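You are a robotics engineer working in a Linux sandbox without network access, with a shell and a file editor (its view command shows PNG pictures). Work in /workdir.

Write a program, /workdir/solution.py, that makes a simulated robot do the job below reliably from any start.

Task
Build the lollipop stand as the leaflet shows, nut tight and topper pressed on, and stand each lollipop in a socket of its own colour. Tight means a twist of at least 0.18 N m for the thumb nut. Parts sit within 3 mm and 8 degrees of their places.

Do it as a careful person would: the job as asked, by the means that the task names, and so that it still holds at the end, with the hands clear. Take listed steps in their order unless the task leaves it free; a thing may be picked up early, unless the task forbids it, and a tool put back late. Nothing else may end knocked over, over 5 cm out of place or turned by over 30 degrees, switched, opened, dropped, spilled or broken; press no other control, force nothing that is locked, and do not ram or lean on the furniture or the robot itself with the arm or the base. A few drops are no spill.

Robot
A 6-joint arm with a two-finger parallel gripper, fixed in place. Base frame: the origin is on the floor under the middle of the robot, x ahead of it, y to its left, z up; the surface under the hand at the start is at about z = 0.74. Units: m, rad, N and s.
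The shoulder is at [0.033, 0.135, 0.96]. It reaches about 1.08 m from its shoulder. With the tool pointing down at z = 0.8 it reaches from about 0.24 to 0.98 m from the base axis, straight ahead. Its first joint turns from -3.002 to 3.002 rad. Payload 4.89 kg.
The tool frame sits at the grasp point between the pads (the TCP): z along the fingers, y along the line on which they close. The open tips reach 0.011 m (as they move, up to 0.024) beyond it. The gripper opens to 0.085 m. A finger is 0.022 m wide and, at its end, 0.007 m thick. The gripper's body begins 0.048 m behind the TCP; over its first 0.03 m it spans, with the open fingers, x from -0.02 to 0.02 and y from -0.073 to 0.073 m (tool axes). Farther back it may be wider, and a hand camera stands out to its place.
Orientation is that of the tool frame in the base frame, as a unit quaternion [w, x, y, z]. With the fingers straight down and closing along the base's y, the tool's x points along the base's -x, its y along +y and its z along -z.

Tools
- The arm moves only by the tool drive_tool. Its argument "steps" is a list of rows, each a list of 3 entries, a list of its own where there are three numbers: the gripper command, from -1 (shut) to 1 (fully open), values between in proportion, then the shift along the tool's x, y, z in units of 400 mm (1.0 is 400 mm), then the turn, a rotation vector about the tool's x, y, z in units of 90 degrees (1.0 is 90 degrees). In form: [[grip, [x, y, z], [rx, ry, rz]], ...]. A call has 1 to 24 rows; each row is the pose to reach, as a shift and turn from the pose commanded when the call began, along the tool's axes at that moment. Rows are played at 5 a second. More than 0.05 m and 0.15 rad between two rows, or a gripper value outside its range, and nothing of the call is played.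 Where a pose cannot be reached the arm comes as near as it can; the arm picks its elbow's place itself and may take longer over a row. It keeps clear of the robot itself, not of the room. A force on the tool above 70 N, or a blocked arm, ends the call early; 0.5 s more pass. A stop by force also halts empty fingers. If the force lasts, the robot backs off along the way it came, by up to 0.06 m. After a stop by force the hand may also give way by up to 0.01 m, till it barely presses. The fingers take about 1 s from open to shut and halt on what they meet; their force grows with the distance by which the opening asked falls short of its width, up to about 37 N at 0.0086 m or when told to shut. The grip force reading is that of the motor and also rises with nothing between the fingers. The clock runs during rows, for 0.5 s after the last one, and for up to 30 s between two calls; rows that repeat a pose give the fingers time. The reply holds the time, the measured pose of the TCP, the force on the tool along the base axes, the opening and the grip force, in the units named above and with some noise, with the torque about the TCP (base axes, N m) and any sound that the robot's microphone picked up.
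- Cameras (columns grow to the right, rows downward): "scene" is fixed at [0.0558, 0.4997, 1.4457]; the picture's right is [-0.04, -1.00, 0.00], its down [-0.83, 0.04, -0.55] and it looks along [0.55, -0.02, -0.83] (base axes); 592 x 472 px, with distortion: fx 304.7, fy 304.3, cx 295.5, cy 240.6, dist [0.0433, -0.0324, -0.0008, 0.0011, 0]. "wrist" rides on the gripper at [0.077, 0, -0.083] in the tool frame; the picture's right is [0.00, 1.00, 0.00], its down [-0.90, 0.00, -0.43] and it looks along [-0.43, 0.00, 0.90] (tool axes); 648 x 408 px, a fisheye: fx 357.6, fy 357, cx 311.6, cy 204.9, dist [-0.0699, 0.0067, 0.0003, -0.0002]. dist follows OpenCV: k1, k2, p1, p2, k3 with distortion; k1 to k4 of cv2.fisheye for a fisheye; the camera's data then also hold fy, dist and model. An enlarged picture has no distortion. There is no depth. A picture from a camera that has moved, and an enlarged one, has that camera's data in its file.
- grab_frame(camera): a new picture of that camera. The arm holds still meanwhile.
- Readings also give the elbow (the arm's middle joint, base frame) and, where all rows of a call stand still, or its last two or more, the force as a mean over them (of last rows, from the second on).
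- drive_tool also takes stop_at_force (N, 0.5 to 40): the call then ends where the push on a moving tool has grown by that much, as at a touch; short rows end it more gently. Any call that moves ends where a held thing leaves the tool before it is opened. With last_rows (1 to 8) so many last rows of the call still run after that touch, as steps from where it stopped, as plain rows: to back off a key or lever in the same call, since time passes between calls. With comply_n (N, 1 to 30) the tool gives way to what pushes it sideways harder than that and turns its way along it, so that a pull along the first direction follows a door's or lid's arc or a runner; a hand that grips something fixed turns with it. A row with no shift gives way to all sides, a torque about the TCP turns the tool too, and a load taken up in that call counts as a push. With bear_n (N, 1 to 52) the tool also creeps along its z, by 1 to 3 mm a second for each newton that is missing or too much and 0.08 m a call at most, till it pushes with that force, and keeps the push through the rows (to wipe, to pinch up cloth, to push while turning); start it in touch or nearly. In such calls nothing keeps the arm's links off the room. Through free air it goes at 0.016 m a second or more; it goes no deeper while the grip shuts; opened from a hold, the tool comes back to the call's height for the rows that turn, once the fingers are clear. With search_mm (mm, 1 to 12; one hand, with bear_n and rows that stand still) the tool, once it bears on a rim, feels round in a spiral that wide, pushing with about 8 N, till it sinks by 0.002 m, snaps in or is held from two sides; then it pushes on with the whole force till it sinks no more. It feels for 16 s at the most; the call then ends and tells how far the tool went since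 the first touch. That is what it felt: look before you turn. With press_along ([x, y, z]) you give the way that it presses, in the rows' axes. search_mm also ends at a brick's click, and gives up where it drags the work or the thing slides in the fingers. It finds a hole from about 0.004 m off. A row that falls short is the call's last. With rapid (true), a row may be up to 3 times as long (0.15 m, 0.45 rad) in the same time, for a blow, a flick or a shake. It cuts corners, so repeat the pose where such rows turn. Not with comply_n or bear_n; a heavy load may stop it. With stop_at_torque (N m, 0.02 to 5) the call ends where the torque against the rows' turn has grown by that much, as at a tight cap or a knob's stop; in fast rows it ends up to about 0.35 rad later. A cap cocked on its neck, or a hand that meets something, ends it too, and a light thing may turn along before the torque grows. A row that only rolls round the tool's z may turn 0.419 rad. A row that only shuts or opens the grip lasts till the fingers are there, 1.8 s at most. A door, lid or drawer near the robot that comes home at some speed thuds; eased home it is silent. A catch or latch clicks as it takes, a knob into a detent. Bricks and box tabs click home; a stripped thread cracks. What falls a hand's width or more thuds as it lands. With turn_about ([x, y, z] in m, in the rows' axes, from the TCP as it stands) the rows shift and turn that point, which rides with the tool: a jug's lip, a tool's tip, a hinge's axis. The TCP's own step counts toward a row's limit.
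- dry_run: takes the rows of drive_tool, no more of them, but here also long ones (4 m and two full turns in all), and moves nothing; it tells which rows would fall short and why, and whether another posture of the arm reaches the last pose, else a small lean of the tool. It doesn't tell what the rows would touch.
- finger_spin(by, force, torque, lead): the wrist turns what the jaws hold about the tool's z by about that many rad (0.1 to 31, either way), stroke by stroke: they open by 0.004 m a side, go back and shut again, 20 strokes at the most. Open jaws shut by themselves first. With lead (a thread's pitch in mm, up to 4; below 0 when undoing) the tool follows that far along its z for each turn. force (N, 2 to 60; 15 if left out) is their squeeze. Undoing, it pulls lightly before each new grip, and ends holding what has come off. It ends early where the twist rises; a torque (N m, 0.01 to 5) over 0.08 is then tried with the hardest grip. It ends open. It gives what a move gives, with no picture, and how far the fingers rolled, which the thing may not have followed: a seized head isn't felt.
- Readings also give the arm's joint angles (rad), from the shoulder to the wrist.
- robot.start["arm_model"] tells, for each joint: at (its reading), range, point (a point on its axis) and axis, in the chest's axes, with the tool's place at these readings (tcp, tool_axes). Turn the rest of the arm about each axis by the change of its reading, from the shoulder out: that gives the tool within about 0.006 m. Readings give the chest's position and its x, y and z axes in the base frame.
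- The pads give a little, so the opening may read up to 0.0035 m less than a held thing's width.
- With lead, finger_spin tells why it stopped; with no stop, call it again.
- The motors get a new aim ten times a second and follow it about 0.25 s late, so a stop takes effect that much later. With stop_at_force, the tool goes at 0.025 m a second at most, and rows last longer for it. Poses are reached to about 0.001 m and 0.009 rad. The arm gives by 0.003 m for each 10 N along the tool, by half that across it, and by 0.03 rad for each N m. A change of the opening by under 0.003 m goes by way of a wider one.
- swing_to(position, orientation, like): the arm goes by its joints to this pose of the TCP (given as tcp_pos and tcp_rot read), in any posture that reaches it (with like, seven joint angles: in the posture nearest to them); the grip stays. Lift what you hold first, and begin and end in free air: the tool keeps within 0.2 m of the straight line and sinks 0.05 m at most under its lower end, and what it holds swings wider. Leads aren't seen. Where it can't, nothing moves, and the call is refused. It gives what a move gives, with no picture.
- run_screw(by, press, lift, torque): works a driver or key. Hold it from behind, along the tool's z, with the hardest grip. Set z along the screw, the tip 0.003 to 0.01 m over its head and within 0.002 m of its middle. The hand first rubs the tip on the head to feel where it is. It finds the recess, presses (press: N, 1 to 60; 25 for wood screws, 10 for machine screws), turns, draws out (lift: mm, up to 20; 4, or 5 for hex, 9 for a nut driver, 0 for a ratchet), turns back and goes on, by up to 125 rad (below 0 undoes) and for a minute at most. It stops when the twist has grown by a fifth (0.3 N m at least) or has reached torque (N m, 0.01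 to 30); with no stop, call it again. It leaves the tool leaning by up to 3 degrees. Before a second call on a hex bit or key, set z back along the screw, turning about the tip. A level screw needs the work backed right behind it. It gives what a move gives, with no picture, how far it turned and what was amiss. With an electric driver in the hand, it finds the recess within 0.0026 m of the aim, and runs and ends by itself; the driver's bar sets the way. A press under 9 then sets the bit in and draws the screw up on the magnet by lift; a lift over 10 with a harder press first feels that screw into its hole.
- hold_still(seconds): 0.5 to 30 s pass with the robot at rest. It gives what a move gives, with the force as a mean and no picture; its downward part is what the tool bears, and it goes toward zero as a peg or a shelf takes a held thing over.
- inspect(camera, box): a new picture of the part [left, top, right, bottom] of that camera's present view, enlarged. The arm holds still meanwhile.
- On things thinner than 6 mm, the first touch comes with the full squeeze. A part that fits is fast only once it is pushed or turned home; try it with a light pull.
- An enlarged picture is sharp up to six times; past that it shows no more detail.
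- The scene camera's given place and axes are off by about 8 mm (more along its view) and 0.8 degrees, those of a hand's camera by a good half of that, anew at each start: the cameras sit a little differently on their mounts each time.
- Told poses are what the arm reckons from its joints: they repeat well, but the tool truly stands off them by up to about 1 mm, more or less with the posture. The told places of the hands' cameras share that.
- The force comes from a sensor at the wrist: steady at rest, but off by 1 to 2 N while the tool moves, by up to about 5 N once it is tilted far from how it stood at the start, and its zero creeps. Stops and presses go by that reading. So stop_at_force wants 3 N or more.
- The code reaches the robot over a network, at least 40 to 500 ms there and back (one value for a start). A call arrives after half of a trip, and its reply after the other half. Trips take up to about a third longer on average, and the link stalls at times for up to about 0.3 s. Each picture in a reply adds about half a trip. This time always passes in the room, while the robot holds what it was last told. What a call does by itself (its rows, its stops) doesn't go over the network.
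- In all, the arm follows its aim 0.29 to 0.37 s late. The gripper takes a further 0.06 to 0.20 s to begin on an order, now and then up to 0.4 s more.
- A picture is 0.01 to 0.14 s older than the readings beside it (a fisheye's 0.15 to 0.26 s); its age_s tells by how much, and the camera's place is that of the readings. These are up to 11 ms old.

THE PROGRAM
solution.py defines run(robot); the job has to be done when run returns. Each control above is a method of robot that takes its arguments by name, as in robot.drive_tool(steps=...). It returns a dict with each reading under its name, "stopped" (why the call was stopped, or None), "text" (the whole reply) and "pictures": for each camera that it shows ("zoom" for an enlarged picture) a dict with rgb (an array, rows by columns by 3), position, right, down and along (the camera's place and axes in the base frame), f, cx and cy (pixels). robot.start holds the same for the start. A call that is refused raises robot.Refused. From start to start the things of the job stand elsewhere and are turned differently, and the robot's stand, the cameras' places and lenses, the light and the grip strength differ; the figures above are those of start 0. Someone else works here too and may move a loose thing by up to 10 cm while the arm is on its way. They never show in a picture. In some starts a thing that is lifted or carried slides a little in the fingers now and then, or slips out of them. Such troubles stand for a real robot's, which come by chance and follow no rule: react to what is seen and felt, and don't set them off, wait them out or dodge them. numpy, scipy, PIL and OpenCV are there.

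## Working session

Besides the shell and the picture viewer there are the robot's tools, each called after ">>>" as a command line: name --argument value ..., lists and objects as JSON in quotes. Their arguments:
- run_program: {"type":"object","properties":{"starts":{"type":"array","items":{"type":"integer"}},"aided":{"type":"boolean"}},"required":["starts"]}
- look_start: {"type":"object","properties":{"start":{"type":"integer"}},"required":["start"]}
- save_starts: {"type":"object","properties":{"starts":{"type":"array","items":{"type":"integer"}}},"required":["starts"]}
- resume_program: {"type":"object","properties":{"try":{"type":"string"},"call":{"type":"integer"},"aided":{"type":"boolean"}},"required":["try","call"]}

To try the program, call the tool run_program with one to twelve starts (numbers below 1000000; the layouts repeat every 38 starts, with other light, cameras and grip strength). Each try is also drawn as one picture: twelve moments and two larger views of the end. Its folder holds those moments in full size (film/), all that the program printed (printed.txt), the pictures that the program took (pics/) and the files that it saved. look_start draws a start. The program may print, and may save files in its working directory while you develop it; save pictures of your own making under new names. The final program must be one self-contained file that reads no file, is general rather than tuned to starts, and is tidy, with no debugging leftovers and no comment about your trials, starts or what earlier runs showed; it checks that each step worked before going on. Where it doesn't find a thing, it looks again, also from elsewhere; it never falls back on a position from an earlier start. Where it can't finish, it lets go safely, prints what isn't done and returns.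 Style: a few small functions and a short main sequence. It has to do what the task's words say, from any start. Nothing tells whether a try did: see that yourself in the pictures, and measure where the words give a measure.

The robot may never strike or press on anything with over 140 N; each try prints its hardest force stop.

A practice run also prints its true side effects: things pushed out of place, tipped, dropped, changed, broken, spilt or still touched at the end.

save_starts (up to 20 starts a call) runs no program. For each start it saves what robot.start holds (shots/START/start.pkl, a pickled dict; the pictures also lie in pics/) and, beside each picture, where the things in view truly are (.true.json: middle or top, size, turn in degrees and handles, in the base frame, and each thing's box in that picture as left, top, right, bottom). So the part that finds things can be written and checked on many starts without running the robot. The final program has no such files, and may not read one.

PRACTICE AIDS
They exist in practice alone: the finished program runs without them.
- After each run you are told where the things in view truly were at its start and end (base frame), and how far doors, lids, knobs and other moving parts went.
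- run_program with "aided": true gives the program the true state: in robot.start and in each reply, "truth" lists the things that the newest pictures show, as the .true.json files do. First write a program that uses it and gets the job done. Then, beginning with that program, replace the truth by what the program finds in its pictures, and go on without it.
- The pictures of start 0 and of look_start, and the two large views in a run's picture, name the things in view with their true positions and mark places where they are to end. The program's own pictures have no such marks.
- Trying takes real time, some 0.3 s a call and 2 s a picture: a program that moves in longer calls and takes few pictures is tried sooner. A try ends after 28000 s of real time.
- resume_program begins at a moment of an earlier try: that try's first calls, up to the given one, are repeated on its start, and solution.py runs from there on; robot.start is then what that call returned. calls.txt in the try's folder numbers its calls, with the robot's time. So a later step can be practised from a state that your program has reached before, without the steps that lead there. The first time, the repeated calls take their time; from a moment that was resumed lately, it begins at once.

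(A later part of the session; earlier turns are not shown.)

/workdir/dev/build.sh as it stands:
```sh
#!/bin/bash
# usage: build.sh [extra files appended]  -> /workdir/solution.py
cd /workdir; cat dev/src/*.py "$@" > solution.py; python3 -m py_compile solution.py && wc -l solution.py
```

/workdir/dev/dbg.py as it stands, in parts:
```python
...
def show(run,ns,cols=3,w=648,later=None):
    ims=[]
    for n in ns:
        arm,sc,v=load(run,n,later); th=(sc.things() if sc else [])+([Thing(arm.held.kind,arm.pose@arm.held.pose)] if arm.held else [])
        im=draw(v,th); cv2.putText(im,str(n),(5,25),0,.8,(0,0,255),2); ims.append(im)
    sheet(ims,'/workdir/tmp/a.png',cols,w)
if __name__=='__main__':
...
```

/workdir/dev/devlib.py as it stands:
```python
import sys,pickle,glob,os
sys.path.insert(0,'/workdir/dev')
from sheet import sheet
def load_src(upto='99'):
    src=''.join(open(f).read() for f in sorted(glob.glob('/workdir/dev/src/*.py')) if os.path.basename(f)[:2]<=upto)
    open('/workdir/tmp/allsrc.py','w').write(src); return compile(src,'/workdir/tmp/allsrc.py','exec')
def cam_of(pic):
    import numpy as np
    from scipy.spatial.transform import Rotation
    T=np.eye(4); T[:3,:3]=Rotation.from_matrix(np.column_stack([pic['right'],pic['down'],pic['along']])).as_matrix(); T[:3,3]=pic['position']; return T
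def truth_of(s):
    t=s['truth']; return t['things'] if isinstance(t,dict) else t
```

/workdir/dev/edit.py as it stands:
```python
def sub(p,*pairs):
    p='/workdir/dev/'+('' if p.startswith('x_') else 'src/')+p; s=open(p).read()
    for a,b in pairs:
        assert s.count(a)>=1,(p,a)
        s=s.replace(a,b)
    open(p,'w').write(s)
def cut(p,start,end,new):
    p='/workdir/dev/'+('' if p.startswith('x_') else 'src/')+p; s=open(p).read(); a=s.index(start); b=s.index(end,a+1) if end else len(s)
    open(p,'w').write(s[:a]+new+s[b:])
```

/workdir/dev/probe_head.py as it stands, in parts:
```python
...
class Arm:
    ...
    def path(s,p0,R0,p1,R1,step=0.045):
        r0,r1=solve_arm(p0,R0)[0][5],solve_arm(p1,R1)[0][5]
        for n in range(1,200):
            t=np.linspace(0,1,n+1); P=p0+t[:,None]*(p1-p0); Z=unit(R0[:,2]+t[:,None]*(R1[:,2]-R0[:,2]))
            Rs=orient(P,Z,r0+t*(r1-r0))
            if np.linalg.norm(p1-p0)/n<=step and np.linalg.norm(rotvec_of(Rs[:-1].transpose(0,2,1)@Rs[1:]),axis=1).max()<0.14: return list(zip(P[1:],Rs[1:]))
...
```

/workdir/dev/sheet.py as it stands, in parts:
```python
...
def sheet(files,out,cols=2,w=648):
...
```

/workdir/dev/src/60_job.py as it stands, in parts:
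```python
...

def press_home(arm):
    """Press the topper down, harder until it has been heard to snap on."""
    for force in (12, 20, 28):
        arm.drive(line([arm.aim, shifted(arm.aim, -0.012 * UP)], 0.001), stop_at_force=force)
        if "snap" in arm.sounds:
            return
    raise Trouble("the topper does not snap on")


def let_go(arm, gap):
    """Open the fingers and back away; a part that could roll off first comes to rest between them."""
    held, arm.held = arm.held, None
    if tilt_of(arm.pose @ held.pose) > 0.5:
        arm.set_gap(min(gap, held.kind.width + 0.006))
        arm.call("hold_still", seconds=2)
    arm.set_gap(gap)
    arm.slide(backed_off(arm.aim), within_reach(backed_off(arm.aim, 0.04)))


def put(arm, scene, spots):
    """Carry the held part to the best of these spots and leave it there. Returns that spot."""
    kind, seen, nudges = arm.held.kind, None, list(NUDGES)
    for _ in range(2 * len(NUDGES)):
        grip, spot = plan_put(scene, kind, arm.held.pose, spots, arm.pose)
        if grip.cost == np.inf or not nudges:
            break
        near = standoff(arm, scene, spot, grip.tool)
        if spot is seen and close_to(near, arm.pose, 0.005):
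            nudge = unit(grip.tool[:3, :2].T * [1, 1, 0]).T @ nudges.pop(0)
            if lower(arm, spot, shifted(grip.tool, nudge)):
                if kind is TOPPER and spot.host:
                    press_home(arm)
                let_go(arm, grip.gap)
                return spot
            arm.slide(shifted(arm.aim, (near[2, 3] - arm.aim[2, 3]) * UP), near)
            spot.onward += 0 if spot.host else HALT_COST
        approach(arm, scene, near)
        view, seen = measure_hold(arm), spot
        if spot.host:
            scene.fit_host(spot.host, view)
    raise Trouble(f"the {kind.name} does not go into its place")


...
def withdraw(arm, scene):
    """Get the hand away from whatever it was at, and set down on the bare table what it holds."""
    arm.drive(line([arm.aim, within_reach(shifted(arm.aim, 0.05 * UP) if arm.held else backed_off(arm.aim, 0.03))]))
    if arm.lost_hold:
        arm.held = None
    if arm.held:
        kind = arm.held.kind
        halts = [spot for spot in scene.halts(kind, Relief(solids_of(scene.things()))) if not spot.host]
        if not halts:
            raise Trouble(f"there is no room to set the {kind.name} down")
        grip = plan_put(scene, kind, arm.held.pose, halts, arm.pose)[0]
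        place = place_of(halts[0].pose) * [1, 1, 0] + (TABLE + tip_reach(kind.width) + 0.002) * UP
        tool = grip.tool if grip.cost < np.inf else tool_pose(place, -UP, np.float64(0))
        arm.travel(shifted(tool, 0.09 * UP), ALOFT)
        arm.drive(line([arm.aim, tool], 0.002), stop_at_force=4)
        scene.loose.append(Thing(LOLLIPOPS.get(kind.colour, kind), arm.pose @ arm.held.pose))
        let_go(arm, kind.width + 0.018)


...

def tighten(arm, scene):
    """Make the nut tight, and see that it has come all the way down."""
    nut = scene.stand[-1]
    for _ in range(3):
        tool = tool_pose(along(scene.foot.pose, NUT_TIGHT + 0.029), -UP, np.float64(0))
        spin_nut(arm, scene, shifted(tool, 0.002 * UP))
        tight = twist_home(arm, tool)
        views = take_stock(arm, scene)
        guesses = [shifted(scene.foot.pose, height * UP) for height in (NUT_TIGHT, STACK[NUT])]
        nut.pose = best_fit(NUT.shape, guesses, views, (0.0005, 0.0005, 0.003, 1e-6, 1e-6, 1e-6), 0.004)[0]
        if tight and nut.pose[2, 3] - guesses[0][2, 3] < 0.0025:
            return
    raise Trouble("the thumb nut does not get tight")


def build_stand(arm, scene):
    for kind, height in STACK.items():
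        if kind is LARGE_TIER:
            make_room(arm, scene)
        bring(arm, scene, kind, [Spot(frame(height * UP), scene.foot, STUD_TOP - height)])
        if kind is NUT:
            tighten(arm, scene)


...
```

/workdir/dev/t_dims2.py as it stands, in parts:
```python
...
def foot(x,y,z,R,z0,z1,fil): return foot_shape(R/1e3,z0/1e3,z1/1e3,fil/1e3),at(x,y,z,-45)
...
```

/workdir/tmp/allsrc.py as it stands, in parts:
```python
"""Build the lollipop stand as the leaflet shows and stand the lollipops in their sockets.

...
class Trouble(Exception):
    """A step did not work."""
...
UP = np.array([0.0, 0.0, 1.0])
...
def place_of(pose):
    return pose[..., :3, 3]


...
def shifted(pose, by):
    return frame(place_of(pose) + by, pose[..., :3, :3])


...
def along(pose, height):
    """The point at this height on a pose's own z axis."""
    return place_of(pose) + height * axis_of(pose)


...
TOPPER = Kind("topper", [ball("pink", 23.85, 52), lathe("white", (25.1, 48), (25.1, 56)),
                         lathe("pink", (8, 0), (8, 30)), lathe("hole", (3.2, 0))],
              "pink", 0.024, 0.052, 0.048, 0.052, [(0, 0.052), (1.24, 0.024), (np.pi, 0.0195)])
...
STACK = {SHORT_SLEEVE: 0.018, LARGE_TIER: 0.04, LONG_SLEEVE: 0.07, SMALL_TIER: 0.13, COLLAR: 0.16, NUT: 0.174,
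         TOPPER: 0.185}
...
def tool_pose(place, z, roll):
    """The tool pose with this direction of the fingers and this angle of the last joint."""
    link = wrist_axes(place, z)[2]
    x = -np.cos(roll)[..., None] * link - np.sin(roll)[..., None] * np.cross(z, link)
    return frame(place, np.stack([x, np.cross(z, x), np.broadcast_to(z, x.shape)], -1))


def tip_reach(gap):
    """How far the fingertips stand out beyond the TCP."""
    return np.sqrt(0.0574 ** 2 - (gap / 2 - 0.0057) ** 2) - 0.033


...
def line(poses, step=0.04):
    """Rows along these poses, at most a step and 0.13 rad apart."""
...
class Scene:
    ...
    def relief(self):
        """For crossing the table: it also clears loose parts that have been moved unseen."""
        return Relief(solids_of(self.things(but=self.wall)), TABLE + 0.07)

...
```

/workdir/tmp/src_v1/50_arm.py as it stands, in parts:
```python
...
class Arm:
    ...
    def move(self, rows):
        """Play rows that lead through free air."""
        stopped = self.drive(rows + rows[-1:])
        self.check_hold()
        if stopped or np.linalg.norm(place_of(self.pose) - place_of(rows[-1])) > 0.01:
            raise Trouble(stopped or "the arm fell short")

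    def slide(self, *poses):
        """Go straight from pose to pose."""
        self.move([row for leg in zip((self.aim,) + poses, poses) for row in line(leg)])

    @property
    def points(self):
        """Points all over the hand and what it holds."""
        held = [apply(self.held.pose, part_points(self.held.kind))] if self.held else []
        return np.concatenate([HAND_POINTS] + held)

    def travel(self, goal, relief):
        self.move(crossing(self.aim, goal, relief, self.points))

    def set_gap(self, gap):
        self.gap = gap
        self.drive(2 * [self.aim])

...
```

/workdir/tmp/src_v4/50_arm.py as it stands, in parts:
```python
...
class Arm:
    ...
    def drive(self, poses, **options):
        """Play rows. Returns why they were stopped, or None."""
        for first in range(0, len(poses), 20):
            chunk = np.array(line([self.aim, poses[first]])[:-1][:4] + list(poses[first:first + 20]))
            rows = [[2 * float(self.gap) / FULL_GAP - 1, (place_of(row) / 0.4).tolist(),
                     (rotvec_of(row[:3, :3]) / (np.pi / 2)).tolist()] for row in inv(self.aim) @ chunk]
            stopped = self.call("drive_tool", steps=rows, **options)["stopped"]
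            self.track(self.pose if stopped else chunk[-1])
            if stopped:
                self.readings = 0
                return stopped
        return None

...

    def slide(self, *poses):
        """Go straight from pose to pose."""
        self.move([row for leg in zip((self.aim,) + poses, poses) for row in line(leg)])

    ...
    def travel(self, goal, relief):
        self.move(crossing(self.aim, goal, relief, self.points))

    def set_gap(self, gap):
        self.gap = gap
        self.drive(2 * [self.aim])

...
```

```bash
cd /workdir/dev; python3 - <<'E'
from edit import *
cut('60_job.py','def press_home(','def let_go(','')
sub('60_job.py',('''                if kind is TOPPER and spot.host:
                    press_home(arm)
''',''),
('''    if arm.lost_hold:
        arm.held = None
''',''),
('''def build_stand(arm, scene):''','''def press_topper(arm, scene):
    """Press on the topper with shut fingers, harder each time, until it has been heard to snap on."""
    top = tool_pose(along(scene.foot.pose, STACK[TOPPER] + TOPPER.length + tip_reach(0)), -UP, np.float64(0))
    for force in (15, 30):
        if "snap" not in arm.sounds:
            arm.gap = 0
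            arm.travel(shifted(top, 0.015 * UP), scene.relief())
            arm.drive(line([arm.aim, shifted(top, -0.015 * UP)], 0.001), stop_at_force=force)
            arm.slide(shifted(top, 0.03 * UP))
    if "snap" not in arm.sounds:
        raise Trouble("the topper does not snap on")


def build_stand(arm, scene):'''),
('''            tighten(arm, scene)


def fill_tier''','''            tighten(arm, scene)
    press_topper(arm, scene)


def fill_tier'''))
cut('50_arm.py','            if stopped:\n                self.readings = 0','    def slide(','''            self.check_hold()
            if stopped:
                self.readings = 0
                return stopped
        return None

    def check_hold(self):
        """If the held part is gone, open the fingers at once: they may have shut on something else."""
        if self.held and self.width < max(self.held.kind.width / 2, self.held.kind.width - 0.009):
            kind, self.held = self.held.kind, None
            self.set_gap(kind.width + 0.007)
            raise Trouble(f"the {kind.name} slipped out of the fingers")

    def move(self, rows):
        """Play rows that lead through free air."""
        stopped = self.drive(rows + rows[-1:])
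        if stopped or np.linalg.norm(place_of(self.pose) - place_of(rows[-1])) > 0.01:
            raise Trouble(stopped or "the arm fell short")

''')
E
sed -n 40,62p src/50_arm.py; ./lg.sh 031_start17 'PICK short' 40 | grep -v -E 'hold s|host'; ./lg.sh 031_start19 'PICK collar' 26
```

```text
    def drive(self, poses, **options):
        """Play rows. Returns why they were stopped, or None."""
        for first in range(0, len(poses), 20):
            chunk = np.array(line([self.aim, poses[first]])[:-1][:4] + list(poses[first:first + 20]))
            rows = [[2 * float(self.gap) / FULL_GAP - 1, (place_of(row) / 0.4).tolist(),
                     (rotvec_of(row[:3, :3]) / (np.pi / 2)).tolist()] for row in inv(self.aim) @ chunk]
            stopped = self.call("drive_tool", steps=rows, **options)["stopped"]
            self.track(self.pose if stopped else chunk[-1])
            self.check_hold()
            if stopped:
                self.readings = 0
                return stopped
        return None

    def check_hold(self):
        """If the held part is gone, open the fingers at once: they may have shut on something else."""
        if self.held and self.width < max(self.held.kind.width / 2, self.held.kind.width - 0.009):
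            kind, self.held = self.held.kind, None
            self.set_gap(kind.width + 0.007)
            raise Trouble(f"the {kind.name} slipped out of the fingers")

    def move(self, rows):
        """Play rows that lead through free air."""
[27 46] PICK short sleeve [444. 712. 751.] tilt 0 goals 1
[29 76] #14 confirm short sleeve s 0.00 moved [-0. 0. 0.] tilt 0
[29 76] !! TROUBLE the short sleeve is not where it was
[41 97] #19 find_stand [0.94] [(([0. , -0. , 0.1]), -1.4)]
[44 103] #20 post s 0.95 [-0.2 0.2 0.1] turned 1.4
[44 103] #20 shows short sleeve False [0.17]
[52 116] #24 observe: gone [] new [('short sleeve', ([28., 509., 751.]), np.float64(0.89))]
[52 116] PICK short sleeve [28. 509. 751.] tilt 0 goals 1
[54 122] #25 confirm short sleeve s 1.00 moved [-0.4 0.1 -0. ] tilt 0
[55 123] grasp cost 2.2 gap 45 lean [40. -0.] tool tilt 40
[58 131] !! TROUBLE the fingers did not close on the short sleeve
[70 152] #30 find_stand [0.91] [(([0.1, -0.1, -0.1]), -1.0)]
[73 158] #31 post s 0.95 [-0.2 0. 0.1] turned 1.0
[73 158] #31 shows short sleeve False [0.19]
[81 171] #35 observe: gone [] new [('short sleeve', ([-37., 535., 751.]), np.float64(0.84))]
[81 171] PICK short sleeve [-37. 535. 751.] tilt 0 goals 1
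[83 176] #36 confirm short sleeve s 1.00 moved [0.2 -0.4 0. ] tilt 0
[84 178] grasp cost 2.2 gap 45 lean [40. -0.] tool tilt 40
[94 204] lower on foot short -0.1 raised 0.0 side [-0.1 0.3] short sleeve
[97 207] #39 shows short sleeve True [0.86]
[97 207] #39 left short sleeve at goal
[97 207] PICK yellow-l [592. 429. 753.] tilt 82 goals 0
[100 221] #40 confirm yellow-l s 0.95 moved [0.4 0.5 0. ] tilt 82
[101 224] grasp cost 6.8 gap 45 lean [90. 0.] tool tilt 9
[109 239] drive_tool STOP stopped in row 5 F [-0.3, 0.2, -0.3] z 0.7669 w 0.0256 
[109 239] lower on table short 0.1 raised 0.0 side [0.3 -0.1] yellow-l
[114 247] #43 confirm yellow-l s 0.96 moved [0.3 -0.2 0. ] tilt 81
[114 247] #43 left yellow-l at halt
[114 247] PICK large tier [332. 497. 745.] tilt 0 goals 1
[116 252] #44 confirm large tier s 0.71 moved [0.4 -0.1 -0.2] tilt 0
[116 252] #44 observe: gone [] new [('large tier', ([332., 497., 745.]), np.float64(0.58))]
[116 252] !! TROUBLE the large tier is not where it was
[127 271] #49 find_stand [0.95] [(([0.1, -0.2, -0.1]), -2.5)]
[130 277] #50 post s 0.81 [-0.4 0.1 -0. ] turned 2.8
[130 277] #50 observe: gone [('large tier', ([332., 497., 745.]))] new [('large tier', ([332., 497., 745.]), np.float64(0.83))]
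[110 259] PICK collar [365. 183. 744.] tilt 0 goals 1
[112 263] #36 confirm collar s 1.00 moved [0.2 0.7 0.4] tilt 0
[113 265] grasp cost 0.1 gap 46 lean [0. -0.] tool tilt 0
[116 273] !! TROUBLE the fingers did not close on the collar
[128 296] #41 find_stand [0.8, 0.93, 0.76] [(([1.2, -0.9, 0. ]), 0.2), (([0.5, -0.5, 0.6]), 0.0), (([0.6, -1.1, 0.3]), 0.6)]
[128 296] #41 shows collar False [0.25]
[132 307] #43 observe: gone [] new [('collar', ([723., -405., 754.]), 0.52)]
[134 311] #44 confirm collar s 0.08 moved [-0.6 -1.2 0. ] tilt 90
[134 311] #44 observe: gone [] new [('collar', ([630., -509., 752.]), np.float64(0.56))]
[134 311] !! TROUBLE the collar is not where it was
[136 314] #45 confirm collar s 0.28 moved [1.9 0.3 0. ] tilt 0
[136 314] #45 observe: gone [] new [('collar', ([697., -441., 752.]), np.float64(0.59))]
[136 314] !! TROUBLE the collar is not where it was
[138 317] #46 confirm collar s 0.20 moved [0.5 0.4 0. ] tilt 0
[138 317] #46 observe: gone [] new [('collar', ([566., -508., 752.]), np.float64(0.54))]
[138 317] !! TROUBLE the collar is not where it was
[140 320] #47 confirm collar s 0.28 moved [-3.2 2.4 0. ] tilt 1
[140 320] !! TROUBLE the collar is not where it was
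[147 334] #50 observe: gone [] new [('collar', ([317., 221., 744.]), np.float64(1.0))]
[147 334] PICK collar [317. 221. 744.] tilt 0 goals 1
[149 339] #51 confirm collar s 1.00 moved [-0.3 0.4 0.4] tilt 0
[150 341] grasp cost 0.3 gap 46 lean [0. 0.] tool tilt 0
[154 348] #52 hold s [0.97] grip [0.5 -0. 18.8] lean [-0.6 -0. ] tip moved [0.2 -0.1 -0.4] w 27.1
[156 353] #53 hold s [0.84] grip [0.6 0.2 18.5] lean [-0.6 0. ] tip moved [0.1 0.2 -0.3] w 27.1
[156 353] host foot [-0.8 0.3 -0.1] turn [-0. -0. -0.1] s [0.84, 0.92]
[158 359] lower on foot short -0.5 raised 1.1 side [0.4 0.1] collar
```

```bash
cd /workdir/dev; grep -B7 -A14 'not seen in the hand' ../runs/031_start15/log.txt | sed -e 's/ lollipop/-l/g' -e 's/array//g' -e 's/  */ /g' | cut -c1-170; echo; grep -B6 -A8 'MISSED foot' ../runs/031_start20/log.txt | sed -e 's/  */ /g' | cut -c1-150;  grep -B4 -A6 'NOT IN SOCKET' ../runs/031_start20/log.txt | sed -e 's/  */ /g' | cut -c1-150; tail -8 ../runs/031_start20/log.txt | cut -c1-150
```

```text
[ 435 1057.7] lower on table short 1.6 raised 0.0 side [-0.3 0.2] yellow-l
[ 440 1065.4] #92 confirm yellow-l s 0.96 moved [1.4 1.4 0.8] tilt 82
[ 440 1065.4] #92 left yellow-l at halt
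[ 440 1065.4] PICK yellow-l [ 410. -443. 754.] tilt 82 goals 1
[ 442 1069.8] #93 confirm yellow-l s 0.97 moved [ 0.9 -0.4 0. ] tilt 82
[ 443 1071.9] grasp cost 5.0 gap 45 lean [30. 0.] tool tilt 52
[ 447 1079.7] #94 hold s [0.9, 0.91] grip [-2.6 0.2 15.2] lean [30.2 0.5] tip moved [-0. 0.2 0.3] w 25.5
[ 450 1088.3] !! TROUBLE the yellow-l is not seen in the hand
[ 450 1088.3] #95 hold s [0.09, 0.18, 0.18, 0.17, 0.21, 0.16, 0.12, 0.14, 0.1] grip [-2.6 0.2 15.2] lean [30.2 0.5] tip moved [0. 0. 0.] w 20.9
[ 455 1105.8] drive_tool STOP stopped in row 5 F [0.7, -0.7, 1.4] z 0.809 w 0.0205 
[ 470 1136.3] #100 find_stand [0.85, 0.89, 0.81] [(([ 0.1, -0.1, 0.1]), 0.1), (([-0.6, 0.2, 0.9]), 0.0), (([-0.2, 0.2, 0. ]), 0.4)]
[ 470 1136.3] #100 shows red-l True [0.65]
[ 470 1136.3] #100 observe: gone [('yellow-l', ([ 408., -444., 798.]))] new [('yellow-l', ([ 438., -484., 753.]), 0.96)]
[ 470 1136.3] PICK yellow-l [ 438. -484. 753.] tilt 82 goals 1
[ 472 1143.7] #101 confirm yellow-l s 0.99 moved [-0.1 0.8 1. ] tilt 82
[ 473 1145.8] grasp cost 7.0 gap 45 lean [30. -0.] tool tilt 52
[ 477 1153.7] #102 hold s [0.72, 0.7, 0.73, 0.69, 0.68, 0.63, 0.67, 0.42, 0.75] grip [-4.5 0.7 17. ] lean [30.4 -1.3] tip moved [0.4 0.2 0.7] w 26.0
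[ 479 1159.1] #103 hold s [0.89, 0.89] grip [-4.9 0.7 16.9] lean [30.6 -1.4] tip moved [-0.2 -0.1 -0.2] w 26.0
[ 479 1159.1] host large tier [ 0.2 -0.6 -0.4] turn [-0. -0. -0.1] s [0.99]
[ 481 1165.6] drive_tool STOP stopped in row 16 F [0.8, -0.5, 1.0] z 0.8787 w 0.026 
[ 482 1165.6] #104 in socket large tier
[ 482 1165.6] lower on large tier short 0.1 raised 0.0 side [-0.2 -0.2] yellow-l

[ 112 277.5] #34 confirm long sleeve s 0.98 moved [0.4 0.1 0.5] tilt 0
[ 113 279.7] grasp cost 1.4 gap 45 lean [30. 0.] tool tilt 30
[ 117 287.5] #35 hold s [0.98] grip [-0. -0.5 12.9] lean [30.2 -0.1] tip moved [ 0.1 -0.5 -0. ] w 26.5
[ 119 292.6] #36 hold s [0.95] grip [ 0. -0. 12.5] lean [30.2 -0. ] tip moved [ 0. 0.5 -0.4] w 26.5
[ 119 292.6] host foot [-0.4 0.4 0.1] turn [ 0. -0. 0.3] s [0.82, 0.73]
[ 122 301.1] drive_tool STOP stopped in row 4 F [1.9, 0.5, 1.5] z 0.9456 w 0.026 
[ 122 301.1] ?? MISSED foot short 88.2 raised 0.0 side [-0.9 0.3] long sleeve
[ 125 304.1] #37 hold s [0.93] grip [ 1.1 -0.3 10.8] lean [30.6 0.1] tip moved [ 1.3 -0.2 -1.8] w 26.0
[ 125 304.1] host foot [ 0. -0.4 -0. ] turn [-0. -0. 0.] s [0.84, 0.76]
[ 127 306.2] #38 hold s [0.93] grip [ 1.6 -0.2 10.4] lean [30.4 0.2] tip moved [ 0.5 0.1 -0.3] w 26.0
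[ 127 306.2] host foot [0. 0.4 0. ] turn [ 0. -0. -0.3] s [0.83, 0.67]
[ 129 309.6] #39 hold s [0.92] grip [ 1.4 0.1 10.5] lean [30.3 0.1] tip moved [-0.2 0.3 0.1] w 26.0
[ 129 309.6] host foot [ 0.3 0.1 -0.2] turn [-0. 0. -0.] s [0.81, 0.55]
[ 133 323.4] lower on foot short 0.5 raised 0.0 side [0. 0.3] long sleeve
[ 136 326.8] #40 shows long sleeve True [0.99]
[ 406 1015.7] grasp cost 3.4 gap 45 lean [50. -0.] tool tilt 32
[ 410 1023.6] #94 hold s [0.92, 0.92] grip [-1.5 -0.4 16.1] lean [50. 0.3] tip moved [ 0.1 -0.1 0.2] w 25.5
[ 412 1028.5] #95 hold s [0.89, 0.89] grip [-1. -0.5 15.2] lean [49.6 0.4] tip moved [ 0.1 0.1 -0.5] w 25.5
[ 412 1028.5] host large tier [-0.8 -0.1 0.2] turn [-0. 0. -0.1] s [0.95]
[ 415 1034.8] #96 ?? NOT IN SOCKET large tier
[ 415 1034.8] ?? MISSED large tier short -0.1 raised 0.0 side [-1.3 0.2] green lollipop
[ 418 1038.0] #97 hold s [0.5, 0.88, 0.91] grip [-0.9 -0. 14.2] lean [48.9 5.7] tip moved [-0.9 8. -0.5] w 25.5
[ 418 1038.0] ?? HOLD CHANGED green lollipop [-0.9 8. -0.5] #97
[ 418 1038.0] host large tier [-0.1 -0.1 -0. ] turn [-0. 0. 1.7] s [0.96]
[ 421 1044.4] #98 in socket large tier
[ 421 1044.4] lower on large tier short -0.1 raised 0.0 side [ 0.3 -0.8] green lollipop
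[ 553 1325.7]   #136 shows orange lollipop True [0.73]
[ 553 1325.7]   #136 left orange lollipop at goal
[ 565 1352.9]   #141 find_stand [0.69, 0.86, 0.75] [(array([0.3, 0.2, 0.4]), -0.1), (array([-0.2, -0.2,  0.5]), -0.1), (array([-0.2, -0.3,  0.7]), -0.
[ 565 1352.9]   #141 shows red lollipop True [0.0, 0.33]
[ 565 1352.9]   #141 shows green lollipop True [0.0, 0.48]
[ 565 1352.9]   #141 shows purple lollipop True [0.53]
[ 565 1352.9]   #141 shows purple lollipop True [0.42]
[ 565 1352.9] END real 2113s cpu 137s pictures 141 MB 325
```

```bash
cd /workdir/dev; cat > t_end.py <<'E'
from dbg import *
ims=[]
for d in sorted(glob.glob(f'/workdir/runs/{sys.argv[1]}_*')):
    run=os.path.basename(d); fs=sorted(glob.glob(d+'/pics/*zoom*.png')+glob.glob(d+'/pics/*wrist*.png'))
    for f in (fs[-4],fs[-2]):
        im=cv2.imread(f); im=np.clip(im*(110/np.median(im)),0,255).astype('u1')
        cv2.putText(im,run.split('start')[1],(130,120),0,1.2,(0,0,255),3)
        ims.append(im[80:440,130:490] if f is fs[-4] else im[270:550,170:450])
sheet([cv2.resize(i,(300,300)) for i in ims],'/workdir/tmp/a.png',4,300)
E
ls ../runs/031_start20/pics | tail -4; python3 t_end.py 031; ./build.sh dev/x_debug.py
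```

```text
615_zoom.json
615_zoom.png
617_zoom.json
617_zoom.png
2058 solution.py
```

View /workdir/tmp/a.png

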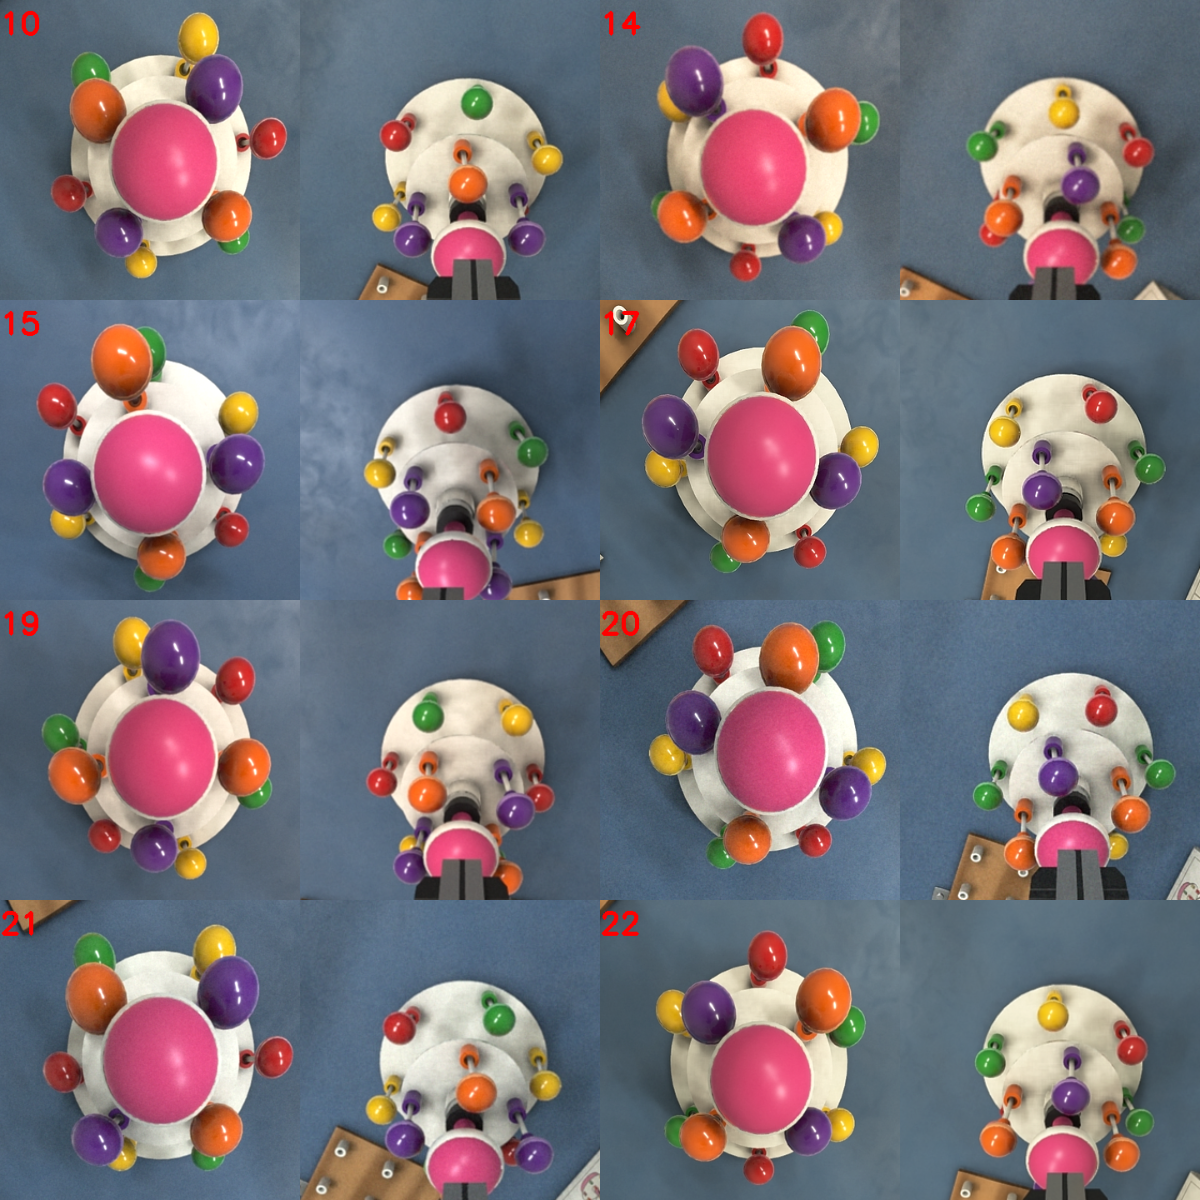

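>>> run_program --starts '[23,24,25,26,28,30,31,32]'

```text
start 23: the program ran to its end; ended at 1215 s after 462 calls; force stops 0; side effects: none; picture: runs/032_start23/film.png
truly, at the start (base frame, m): stand foot middle [0.302, 0.443, 0.837], turned 139.0 degrees; large tier middle [0.164, 0.603, 0.755], turned -138.0 degrees; small tier middle [0.458, 0.656, 0.755], turned 162.0 degrees; short sleeve middle [0.354, 0.706, 0.751], turned 128.0 degrees; long sleeve middle [0.334, 0.576, 0.77], turned 139.0 degrees; collar middle [0.253, 0.767, 0.744], turned 78.0 degrees; lollipop middle [0.621, 0.058, 0.748], turned 149.0 degrees; lollipop middle [0.608, 0.405, 0.752], turned 63.0 degrees; lollipop middle [0.368, 0.297, 0.748], turned -14.0 degrees; lollipop middle [0.77, 0.311, 0.748], turned -59.0 degrees; lollipop middle [0.525, 0.29, 0.756], turned 69.0 degrees; lollipop middle [0.501, 0.481, 0.748], turned -150.0 degrees; lollipop middle [0.536, 0.094, 0.748], turned -53.0 degrees; lollipop middle [0.8, 0.254, 0.748], turned -153.0 degrees; lollipop middle [0.594, 0.215, 0.755], turned 109.0 degrees; lollipop middle [0.427, 0.108, 0.748], turned 24.0 degrees
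truly, at the end (base frame, m): large tier middle [0.303, 0.443, 0.795], turned -46.0 degrees; small tier middle [0.303, 0.443, 0.884], turned 133.0 degrees; lollipop middle [0.353, 0.389, 0.832], turned -121.0 degrees; lollipop middle [0.375, 0.46, 0.832], turned -90.0 degrees; lollipop middle [0.28, 0.37, 0.832], turned 180.0 degrees; lollipop middle [0.25, 0.498, 0.832], turned 29.0 degrees; lollipop middle [0.23, 0.428, 0.832], turned 89.0 degrees; lollipop middle [0.325, 0.514, 0.832], turned -30.0 degrees; lollipop middle [0.261, 0.446, 0.921], turned 69.0 degrees; lollipop middle [0.305, 0.487, 0.921], turned 9.0 degrees; lollipop middle [0.35, 0.443, 0.921], turned -111.0 degrees; lollipop middle [0.299, 0.4, 0.921], turned -162.0 degrees; thumb nut middle [0.303, 0.443, 0.914], turned -103.0 degrees; ball topper middle [0.303, 0.443, 0.963], turned -47.0 degrees

start 24: the program ran to its end; ended at 1359 s after 518 calls; force stops 0; side effects: none; picture: runs/032_start24/film.png
truly, at the start (base frame, m): stand foot middle [0.505, 0.356, 0.837], turned 145.0 degrees; large tier middle [0.427, 0.551, 0.755], turned 138.0 degrees; small tier middle [0.655, 0.644, 0.755], turned -148.0 degrees; short sleeve middle [0.221, 0.759, 0.751], turned 72.0 degrees; long sleeve middle [0.249, 0.835, 0.77], turned -143.0 degrees; collar middle [0.513, 0.806, 0.744], turned -174.0 degrees; lollipop middle [0.734, 0.47, 0.748], turned -50.0 degrees; lollipop middle [0.609, 0.516, 0.748], turned -43.0 degrees; lollipop middle [0.635, 0.463, 0.748], turned -52.0 degrees; lollipop middle [0.676, 0.129, 0.748], turned -105.0 degrees; lollipop middle [0.831, 0.053, 0.748], turned -96.0 degrees; lollipop middle [0.819, 0.392, 0.748], turned -152.0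 degrees; lollipop middle [0.608, 0.05, 0.748], turned 112.0 degrees; lollipop middle [0.469, 0.18, 0.748], turned -38.0 degrees; lollipop middle [0.702, 0.271, 0.756], turned 81.0 degrees; lollipop middle [0.823, 0.339, 0.748], turned 86.0 degrees
truly, at the end (base frame, m): large tier middle [0.506, 0.356, 0.795], turned 139.0 degrees; small tier middle [0.506, 0.356, 0.884], turned 138.0 degrees; collar middle [0.506, 0.356, 0.903], turned 134.0 degrees; lollipop middle [0.45, 0.408, 0.832], turned 64.0 degrees; lollipop middle [0.522, 0.431, 0.832], turned 5.0 degrees; lollipop middle [0.562, 0.304, 0.832], turned -125.0 degrees; lollipop middle [0.436, 0.334, 0.832], turned 94.0 degrees; lollipop middle [0.494, 0.283, 0.832], turned 174.0 degrees; lollipop middle [0.463, 0.357, 0.921], turned 113.0 degrees; lollipop middle [0.505, 0.399, 0.921], turned -7.0 degrees; lollipop middle [0.549, 0.357, 0.921], turned -77.0 degrees; lollipop middle [0.508, 0.312, 0.921], turned -98.0 degrees; thumb nut middle [0.506, 0.356, 0.914], turned -27.0 degrees; ball topper middle [0.506, 0.356, 0.963], turned 139.0 degrees

start 25: the program ran to its end; ended at 1234 s after 526 calls; force stops 0; side effects: none; picture: runs/032_start25/film.png
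truly, at the start (base frame, m): stand foot middle [0.463, 0.395, 0.837], turned 42.0 degrees; large tier middle [0.166, 0.513, 0.755], turned -74.0 degrees; small tier middle [0.434, 0.64, 0.755], turned 132.0 degrees; short sleeve middle [0.045, 0.781, 0.751], turned 100.0 degrees; long sleeve middle [0.254, 0.643, 0.77], turned 166.0 degrees; collar middle [0.37, 0.566, 0.744], turned -5.0 degrees; lollipop middle [0.735, 0.236, 0.752], turned 25.0 degrees; lollipop middle [0.405, 0.511, 0.748], turned -20.0 degrees; lollipop middle [0.453, 0.1, 0.748], turned 131.0 degrees; lollipop middle [0.599, 0.147, 0.752], turned 101.0 degrees; lollipop middle [0.507, 0.509, 0.748], turned 48.0 degrees; lollipop middle [0.766, 0.326, 0.748], turned 140.0 degrees; lollipop middle [0.424, 0.249, 0.749], turned 148.0 degrees; lollipop middle [0.773, 0.11, 0.748], turned -80.0 degrees; lollipop middle [0.284, 0.291, 0.748], turned -79.0 degrees; lollipop middle [0.614, 0.355, 0.756], turned -171.0 degrees
truly, at the end (base frame, m): large tier middle [0.463, 0.396, 0.795], turned -142.0 degrees; small tier middle [0.463, 0.396, 0.884], turned 37.0 degrees; collar middle [0.463, 0.397, 0.903], turned -47.0 degrees; lollipop middle [0.524, 0.446, 0.832], turned -46.0 degrees; lollipop middle [0.455, 0.47, 0.832], turned 4.0 degrees; lollipop middle [0.532, 0.37, 0.832], turned -127.0 degrees; lollipop middle [0.404, 0.352, 0.832], turned -77.0 degrees; lollipop middle [0.475, 0.324, 0.832], turned 163.0 degrees; lollipop middle [0.393, 0.425, 0.832], turned 157.0 degrees; lollipop middle [0.458, 0.355, 0.921], turned -87.0 degrees; lollipop middle [0.422, 0.405, 0.921], turned 71.0 degrees; lollipop middle [0.472, 0.438, 0.921], turned -8.0 degrees; lollipop middle [0.505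, 0.387, 0.921], turned -101.0 degrees; thumb nut middle [0.463, 0.396, 0.914], turned 46.0 degrees; ball topper middle [0.463, 0.396, 0.963], turned 85.0 degrees

start 26: the program ran to its end; ended at 1102 s after 525 calls; force stops 0; side effects: none; picture: runs/032_start26/film.png
truly, at the start (base frame, m): stand foot middle [0.506, 0.389, 0.837], turned -133.0 degrees; large tier middle [0.221, 0.471, 0.755], turned -30.0 degrees; small tier middle [0.59, 0.591, 0.755], turned -45.0 degrees; short sleeve middle [0.232, 0.854, 0.751], turned -42.0 degrees; long sleeve middle [0.463, 0.51, 0.77], turned -3.0 degrees; collar middle [0.111, 0.711, 0.744], turned -138.0 degrees; lollipop middle [0.643, 0.278, 0.756], turned -140.0 degrees; lollipop middle [0.622, 0.447, 0.748], turned 28.0 degrees; lollipop middle [0.456, 0.053, 0.748], turned 157.0 degrees; lollipop middle [0.574, 0.096, 0.748], turned -118.0 degrees; lollipop middle [0.835, 0.248, 0.748], turned 59.0 degrees; lollipop middle [0.301, 0.289, 0.748], turned 96.0 degrees; lollipop middle [0.699, 0.169, 0.756], turned -2.0 degrees; lollipop middle [0.887, 0.138, 0.748], turned 53.0 degrees; lollipop middle [0.769, 0.198, 0.752], turned 60.0 degrees; lollipop middle [0.774, 0.099, 0.748], turned 60.0 degrees
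truly, at the end (base frame, m): stand foot middle [0.505, 0.392, 0.837], turned -137.0 degrees; large tier middle [0.504, 0.392, 0.795], turned -141.0 degrees; small tier middle [0.504, 0.392, 0.884], turned 38.0 degrees; long sleeve middle [0.504, 0.393, 0.84], turned -14.0 degrees; collar middle [0.505, 0.392, 0.903], turned 155.0 degrees; lollipop middle [0.445, 0.347, 0.832], turned 145.0 degrees; lollipop middle [0.52, 0.317, 0.832], turned 174.0 degrees; lollipop middle [0.431, 0.417, 0.832], turned 64.0 degrees; lollipop middle [0.562, 0.438, 0.832], turned -55.0 degrees; lollipop middle [0.491, 0.465, 0.832], turned 5.0 degrees; lollipop middle [0.576, 0.364, 0.832], turned -106.0 degrees; lollipop middle [0.513, 0.436, 0.921], turned 24.0 degrees; lollipop middle [0.462, 0.397, 0.921], turned 103.0 degrees; lollipop middle [0.496, 0.348, 0.921], turned 167.0 degrees; lollipop middle [0.548, 0.389, 0.921], turned 123.0 degrees; ball topper middle [0.505, 0.392, 0.963], turned 102.0 degrees

start 28: the program ran to its end; ended at 1313 s after 579 calls; force stops 0; side effects: none; picture: runs/032_start28/film.png
truly, at the start (base frame, m): stand foot middle [0.485, 0.42, 0.837], turned -150.0 degrees; large tier middle [0.483, 0.736, 0.755], turned 134.0 degrees; small tier middle [0.638, 0.618, 0.755], turned 37.0 degrees; short sleeve middle [0.286, 0.675, 0.751], turned 8.0 degrees; long sleeve middle [0.167, 0.8, 0.77], turned 52.0 degrees; collar middle [0.245, 0.565, 0.744], turned 13.0 degrees; lollipop middle [0.689, 0.348, 0.756], turned 8.0 degrees; lollipop middle [0.395, 0.604, 0.748], turned -174.0 degrees; lollipop middle [0.792, 0.228, 0.752], turned -132.0 degrees; lollipop middle [0.916, 0.297, 0.748], turned 133.0 degrees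; lollipop middle [0.923, 0.196, 0.748], turned 154.0 degrees; lollipop middle [0.72, 0.082, 0.748], turned 132.0 degrees; lollipop middle [0.727, 0.518, 0.748], turned -127.0 degrees; lollipop middle [0.773, 0.402, 0.752], turned 146.0 degrees; lollipop middle [0.826, 0.323, 0.753], turned -6.0 degrees; lollipop middle [0.704, 0.443, 0.748], turned -126.0 degrees
truly, at the end (base frame, m): stand foot middle [0.485, 0.42, 0.837], turned -150.0 degrees; large tier middle [0.485, 0.42, 0.795], turned -154.0 degrees; small tier middle [0.484, 0.42, 0.884], turned 25.0 degrees; long sleeve middle [0.484, 0.42, 0.84], turned -33.0 degrees; collar middle [0.484, 0.42, 0.903], turned -38.0 degrees; lollipop middle [0.689, 0.348, 0.756], turned 8.0 degrees; lollipop middle [0.49, 0.493, 0.832], turned 12.0 degrees; lollipop middle [0.42, 0.463, 0.832], turned -78.0 degrees; lollipop middle [0.416, 0.384, 0.832], turned 131.0 degrees; lollipop middle [0.478, 0.346, 0.832], turned -169.0 degrees; lollipop middle [0.545, 0.379, 0.832], turned -98.0 degrees; lollipop middle [0.502, 0.462, 0.921], turned 1.0 degrees; lollipop middle [0.524, 0.407, 0.921], turned -129.0 degrees; lollipop middle [0.469, 0.381, 0.921], turned 153.0 degrees; lollipop middle [0.446, 0.435, 0.921], turned 99.0 degrees; thumb nut middle [0.485, 0.42, 0.914], turned -73.0 degrees
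Not done: not every socket has its lollipop. Still to place: red lollipop

start 30: the program ran to its end; ended at 1485 s after 590 calls; force stops 0; side effects: none; picture: runs/032_start30/film.png
truly, at the start (base frame, m): stand foot middle [0.343, 0.309, 0.837], turned -25.0 degrees; large tier middle [0.258, 0.532, 0.755], turned -58.0 degrees; small tier middle [0.604, 0.724, 0.755], turned -114.0 degrees; short sleeve middle [0.049, 0.512, 0.751], turned 138.0 degrees; long sleeve middle [0.483, 0.787, 0.77], turned 82.0 degrees; collar middle [0.014, 0.62, 0.744], turned -38.0 degrees; lollipop middle [0.64, 0.371, 0.753], turned -113.0 degrees; lollipop middle [0.47, 0.194, 0.748], turned -61.0 degrees; lollipop middle [0.524, 0.463, 0.748], turned -139.0 degrees; lollipop middle [0.592, 0.182, 0.753], turned 165.0 degrees; lollipop middle [0.667, -0.008, 0.748], turned -165.0 degrees; lollipop middle [0.668, 0.204, 0.756], turned -66.0 degrees; lollipop middle [0.538, 0.105, 0.748], turned -143.0 degrees; lollipop middle [0.749, 0.281, 0.748], turned 43.0 degrees; lollipop middle [0.431, 0.667, 0.748], turned 118.0 degrees; lollipop middle [0.47, 0.391, 0.748], turned 147.0 degrees
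truly, at the end (base frame, m): large tier middle [0.336, 0.388, 0.795], turned -30.0 degrees; small tier middle [0.336, 0.388, 0.884], turned 148.0 degrees; collar middle [0.335, 0.388, 0.903], turned -110.0 degrees; lollipop middle [0.405, 0.35, 0.832], turned -145.0 degrees; lollipop middle [0.271, 0.347, 0.832], turned 103.0 degrees; lollipop middle [0.336, 0.311, 0.832], turned -167.0 degrees; lollipop middle [0.272, 0.427, 0.832], turned 55.0 degrees; lollipop middle [0.401, 0.428, 0.832], turned -66.0 degrees; lollipop middle [0.334, 0.462, 0.832], turned -5.0 degrees; lollipop middle [0.377, 0.395, 0.921], turned -87.0 degrees; lollipop middle [0.328, 0.43, 0.921], turned 13.0 degrees; lollipop middle [0.292, 0.378, 0.921], turned 113.0 degrees; lollipop middle [0.343, 0.346, 0.921], turned 174.0 degrees; thumb nut middle [0.336, 0.388, 0.914], turned 66.0 degrees; ball topper middle [0.336, 0.388, 0.963], turned -119.0 degrees

start 31: the program ran to its end; ended at 1122 s after 524 calls; force stops 0; side effects: none; picture: runs/032_start31/film.png
truly, at the start (base frame, m): stand foot middle [0.612, -0.249, 0.837], turned 90.0 degrees; large tier middle [0.403, -0.138, 0.755], turned -12.0 degrees; small tier middle [0.676, -0.056, 0.755], turned 79.0 degrees; short sleeve middle [0.816, 0.158, 0.758], turned 88.0 degrees; long sleeve middle [0.973, 0.009, 0.77], turned -63.0 degrees; collar middle [0.699, 0.08, 0.744], turned 7.0 degrees; lollipop middle [0.465, -0.33, 0.748], turned -85.0 degrees; lollipop middle [0.656, -0.472, 0.756], turned 132.0 degrees; lollipop middle [0.538, -0.686, 0.748], turned -80.0 degrees; lollipop middle [0.722, -0.658, 0.748], turned -16.0 degrees; lollipop middle [0.731, -0.357, 0.748], turned -94.0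 degrees; lollipop middle [0.356, -0.463, 0.748], turned 117.0 degrees; lollipop middle [0.467, -0.454, 0.748], turned -40.0 degrees; lollipop middle [0.75, -0.255, 0.748], turned 162.0 degrees; lollipop middle [0.47, -0.603, 0.748], turned -62.0 degrees; lollipop middle [0.631, -0.649, 0.748], turned -103.0 degrees
truly, at the end (base frame, m): large tier middle [0.613, -0.249, 0.795], turned -96.0 degrees; small tier middle [0.613, -0.249, 0.884], turned 83.0 degrees; collar middle [0.612, -0.249, 0.903], turned -46.0 degrees; lollipop middle [0.623, -0.172, 0.832], turned -21.0 degrees; lollipop middle [0.677, -0.292, 0.832], turned -130.0 degrees; lollipop middle [0.683, -0.216, 0.832], turned -81.0 degrees; lollipop middle [0.603, -0.324, 0.832], turned 169.0 degrees; lollipop middle [0.551, -0.205, 0.832], turned 40.0 degrees; lollipop middle [0.547, -0.28, 0.832], turned 129.0 degrees; lollipop middle [0.585, -0.216, 0.921], turned -111.0 degrees; lollipop middle [0.58, -0.273, 0.921], turned 107.0 degrees; lollipop middle [0.641, -0.286, 0.921], turned -164.0 degrees; lollipop middle [0.647, -0.223, 0.921], turned -51.0 degrees; thumb nut middle [0.613, -0.249, 0.914], turned 130.0 degrees; ball topper middle [0.613, -0.249, 0.963], turned 102.0 degrees

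start 32: the program ran to its end; ended at 1122 s after 542 calls; force stops 0; side effects: none; picture: runs/032_start32/film.png
truly, at the start (base frame, m): stand foot middle [0.514, 0.396, 0.837], turned 115.0 degrees; large tier middle [0.329, 0.497, 0.755], turned 133.0 degrees; small tier middle [0.605, 0.666, 0.755], turned 36.0 degrees; short sleeve middle [0.27, 0.786, 0.751], turned -133.0 degrees; long sleeve middle [0.079, 0.568, 0.77], turned 94.0 degrees; collar middle [0.519, 0.721, 0.744], turned 158.0 degrees; lollipop middle [0.582, 0.145, 0.748], turned -167.0 degrees; lollipop middle [0.628, 0.525, 0.748], turned -65.0 degrees; lollipop middle [0.766, 0.078, 0.752], turned -5.0 degrees; lollipop middle [0.855, 0.275, 0.748], turned -145.0 degrees; lollipop middle [0.662, 0.481, 0.748], turned -119.0 degrees; lollipop middle [0.91, 0.168, 0.748], turned 55.0 degrees; lollipop middle [0.764, 0.191, 0.756], turned 120.0 degrees; lollipop middle [0.683, 0.244, 0.756], turned 21.0 degrees; lollipop middle [0.774, 0.393, 0.748], turned -73.0 degrees; lollipop middle [0.713, 0.12, 0.752], turned -110.0 degrees
truly, at the end (base frame, m): stand foot middle [0.513, 0.396, 0.837], turned 114.0 degrees; large tier middle [0.513, 0.396, 0.795], turned 111.0 degrees; small tier middle [0.513, 0.396, 0.884], turned -71.0 degrees; long sleeve middle [0.513, 0.396, 0.84], turned 105.0 degrees; collar middle [0.513, 0.396, 0.903], turned 110.0 degrees; lollipop middle [0.487, 0.464, 0.832], turned 5.0 degrees; lollipop middle [0.435, 0.408, 0.832], turned 96.0 degrees; lollipop middle [0.468, 0.337, 0.832], turned 156.0 degrees; lollipop middle [0.543, 0.324, 0.832], turned -164.0 degrees; lollipop middle [0.587, 0.382, 0.832], turned -94.0 degrees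; lollipop middle [0.555, 0.378, 0.921], turned -106.0 degrees; lollipop middle [0.535, 0.433, 0.921], turned -5.0 degrees; lollipop middle [0.476, 0.417, 0.921], turned 85.0 degrees; lollipop middle [0.496, 0.357, 0.921], turned 133.0 degrees; thumb nut middle [0.513, 0.396, 0.914], turned 84.0 degrees; ball topper middle [0.513, 0.396, 0.963], turned -95.0 degrees
```

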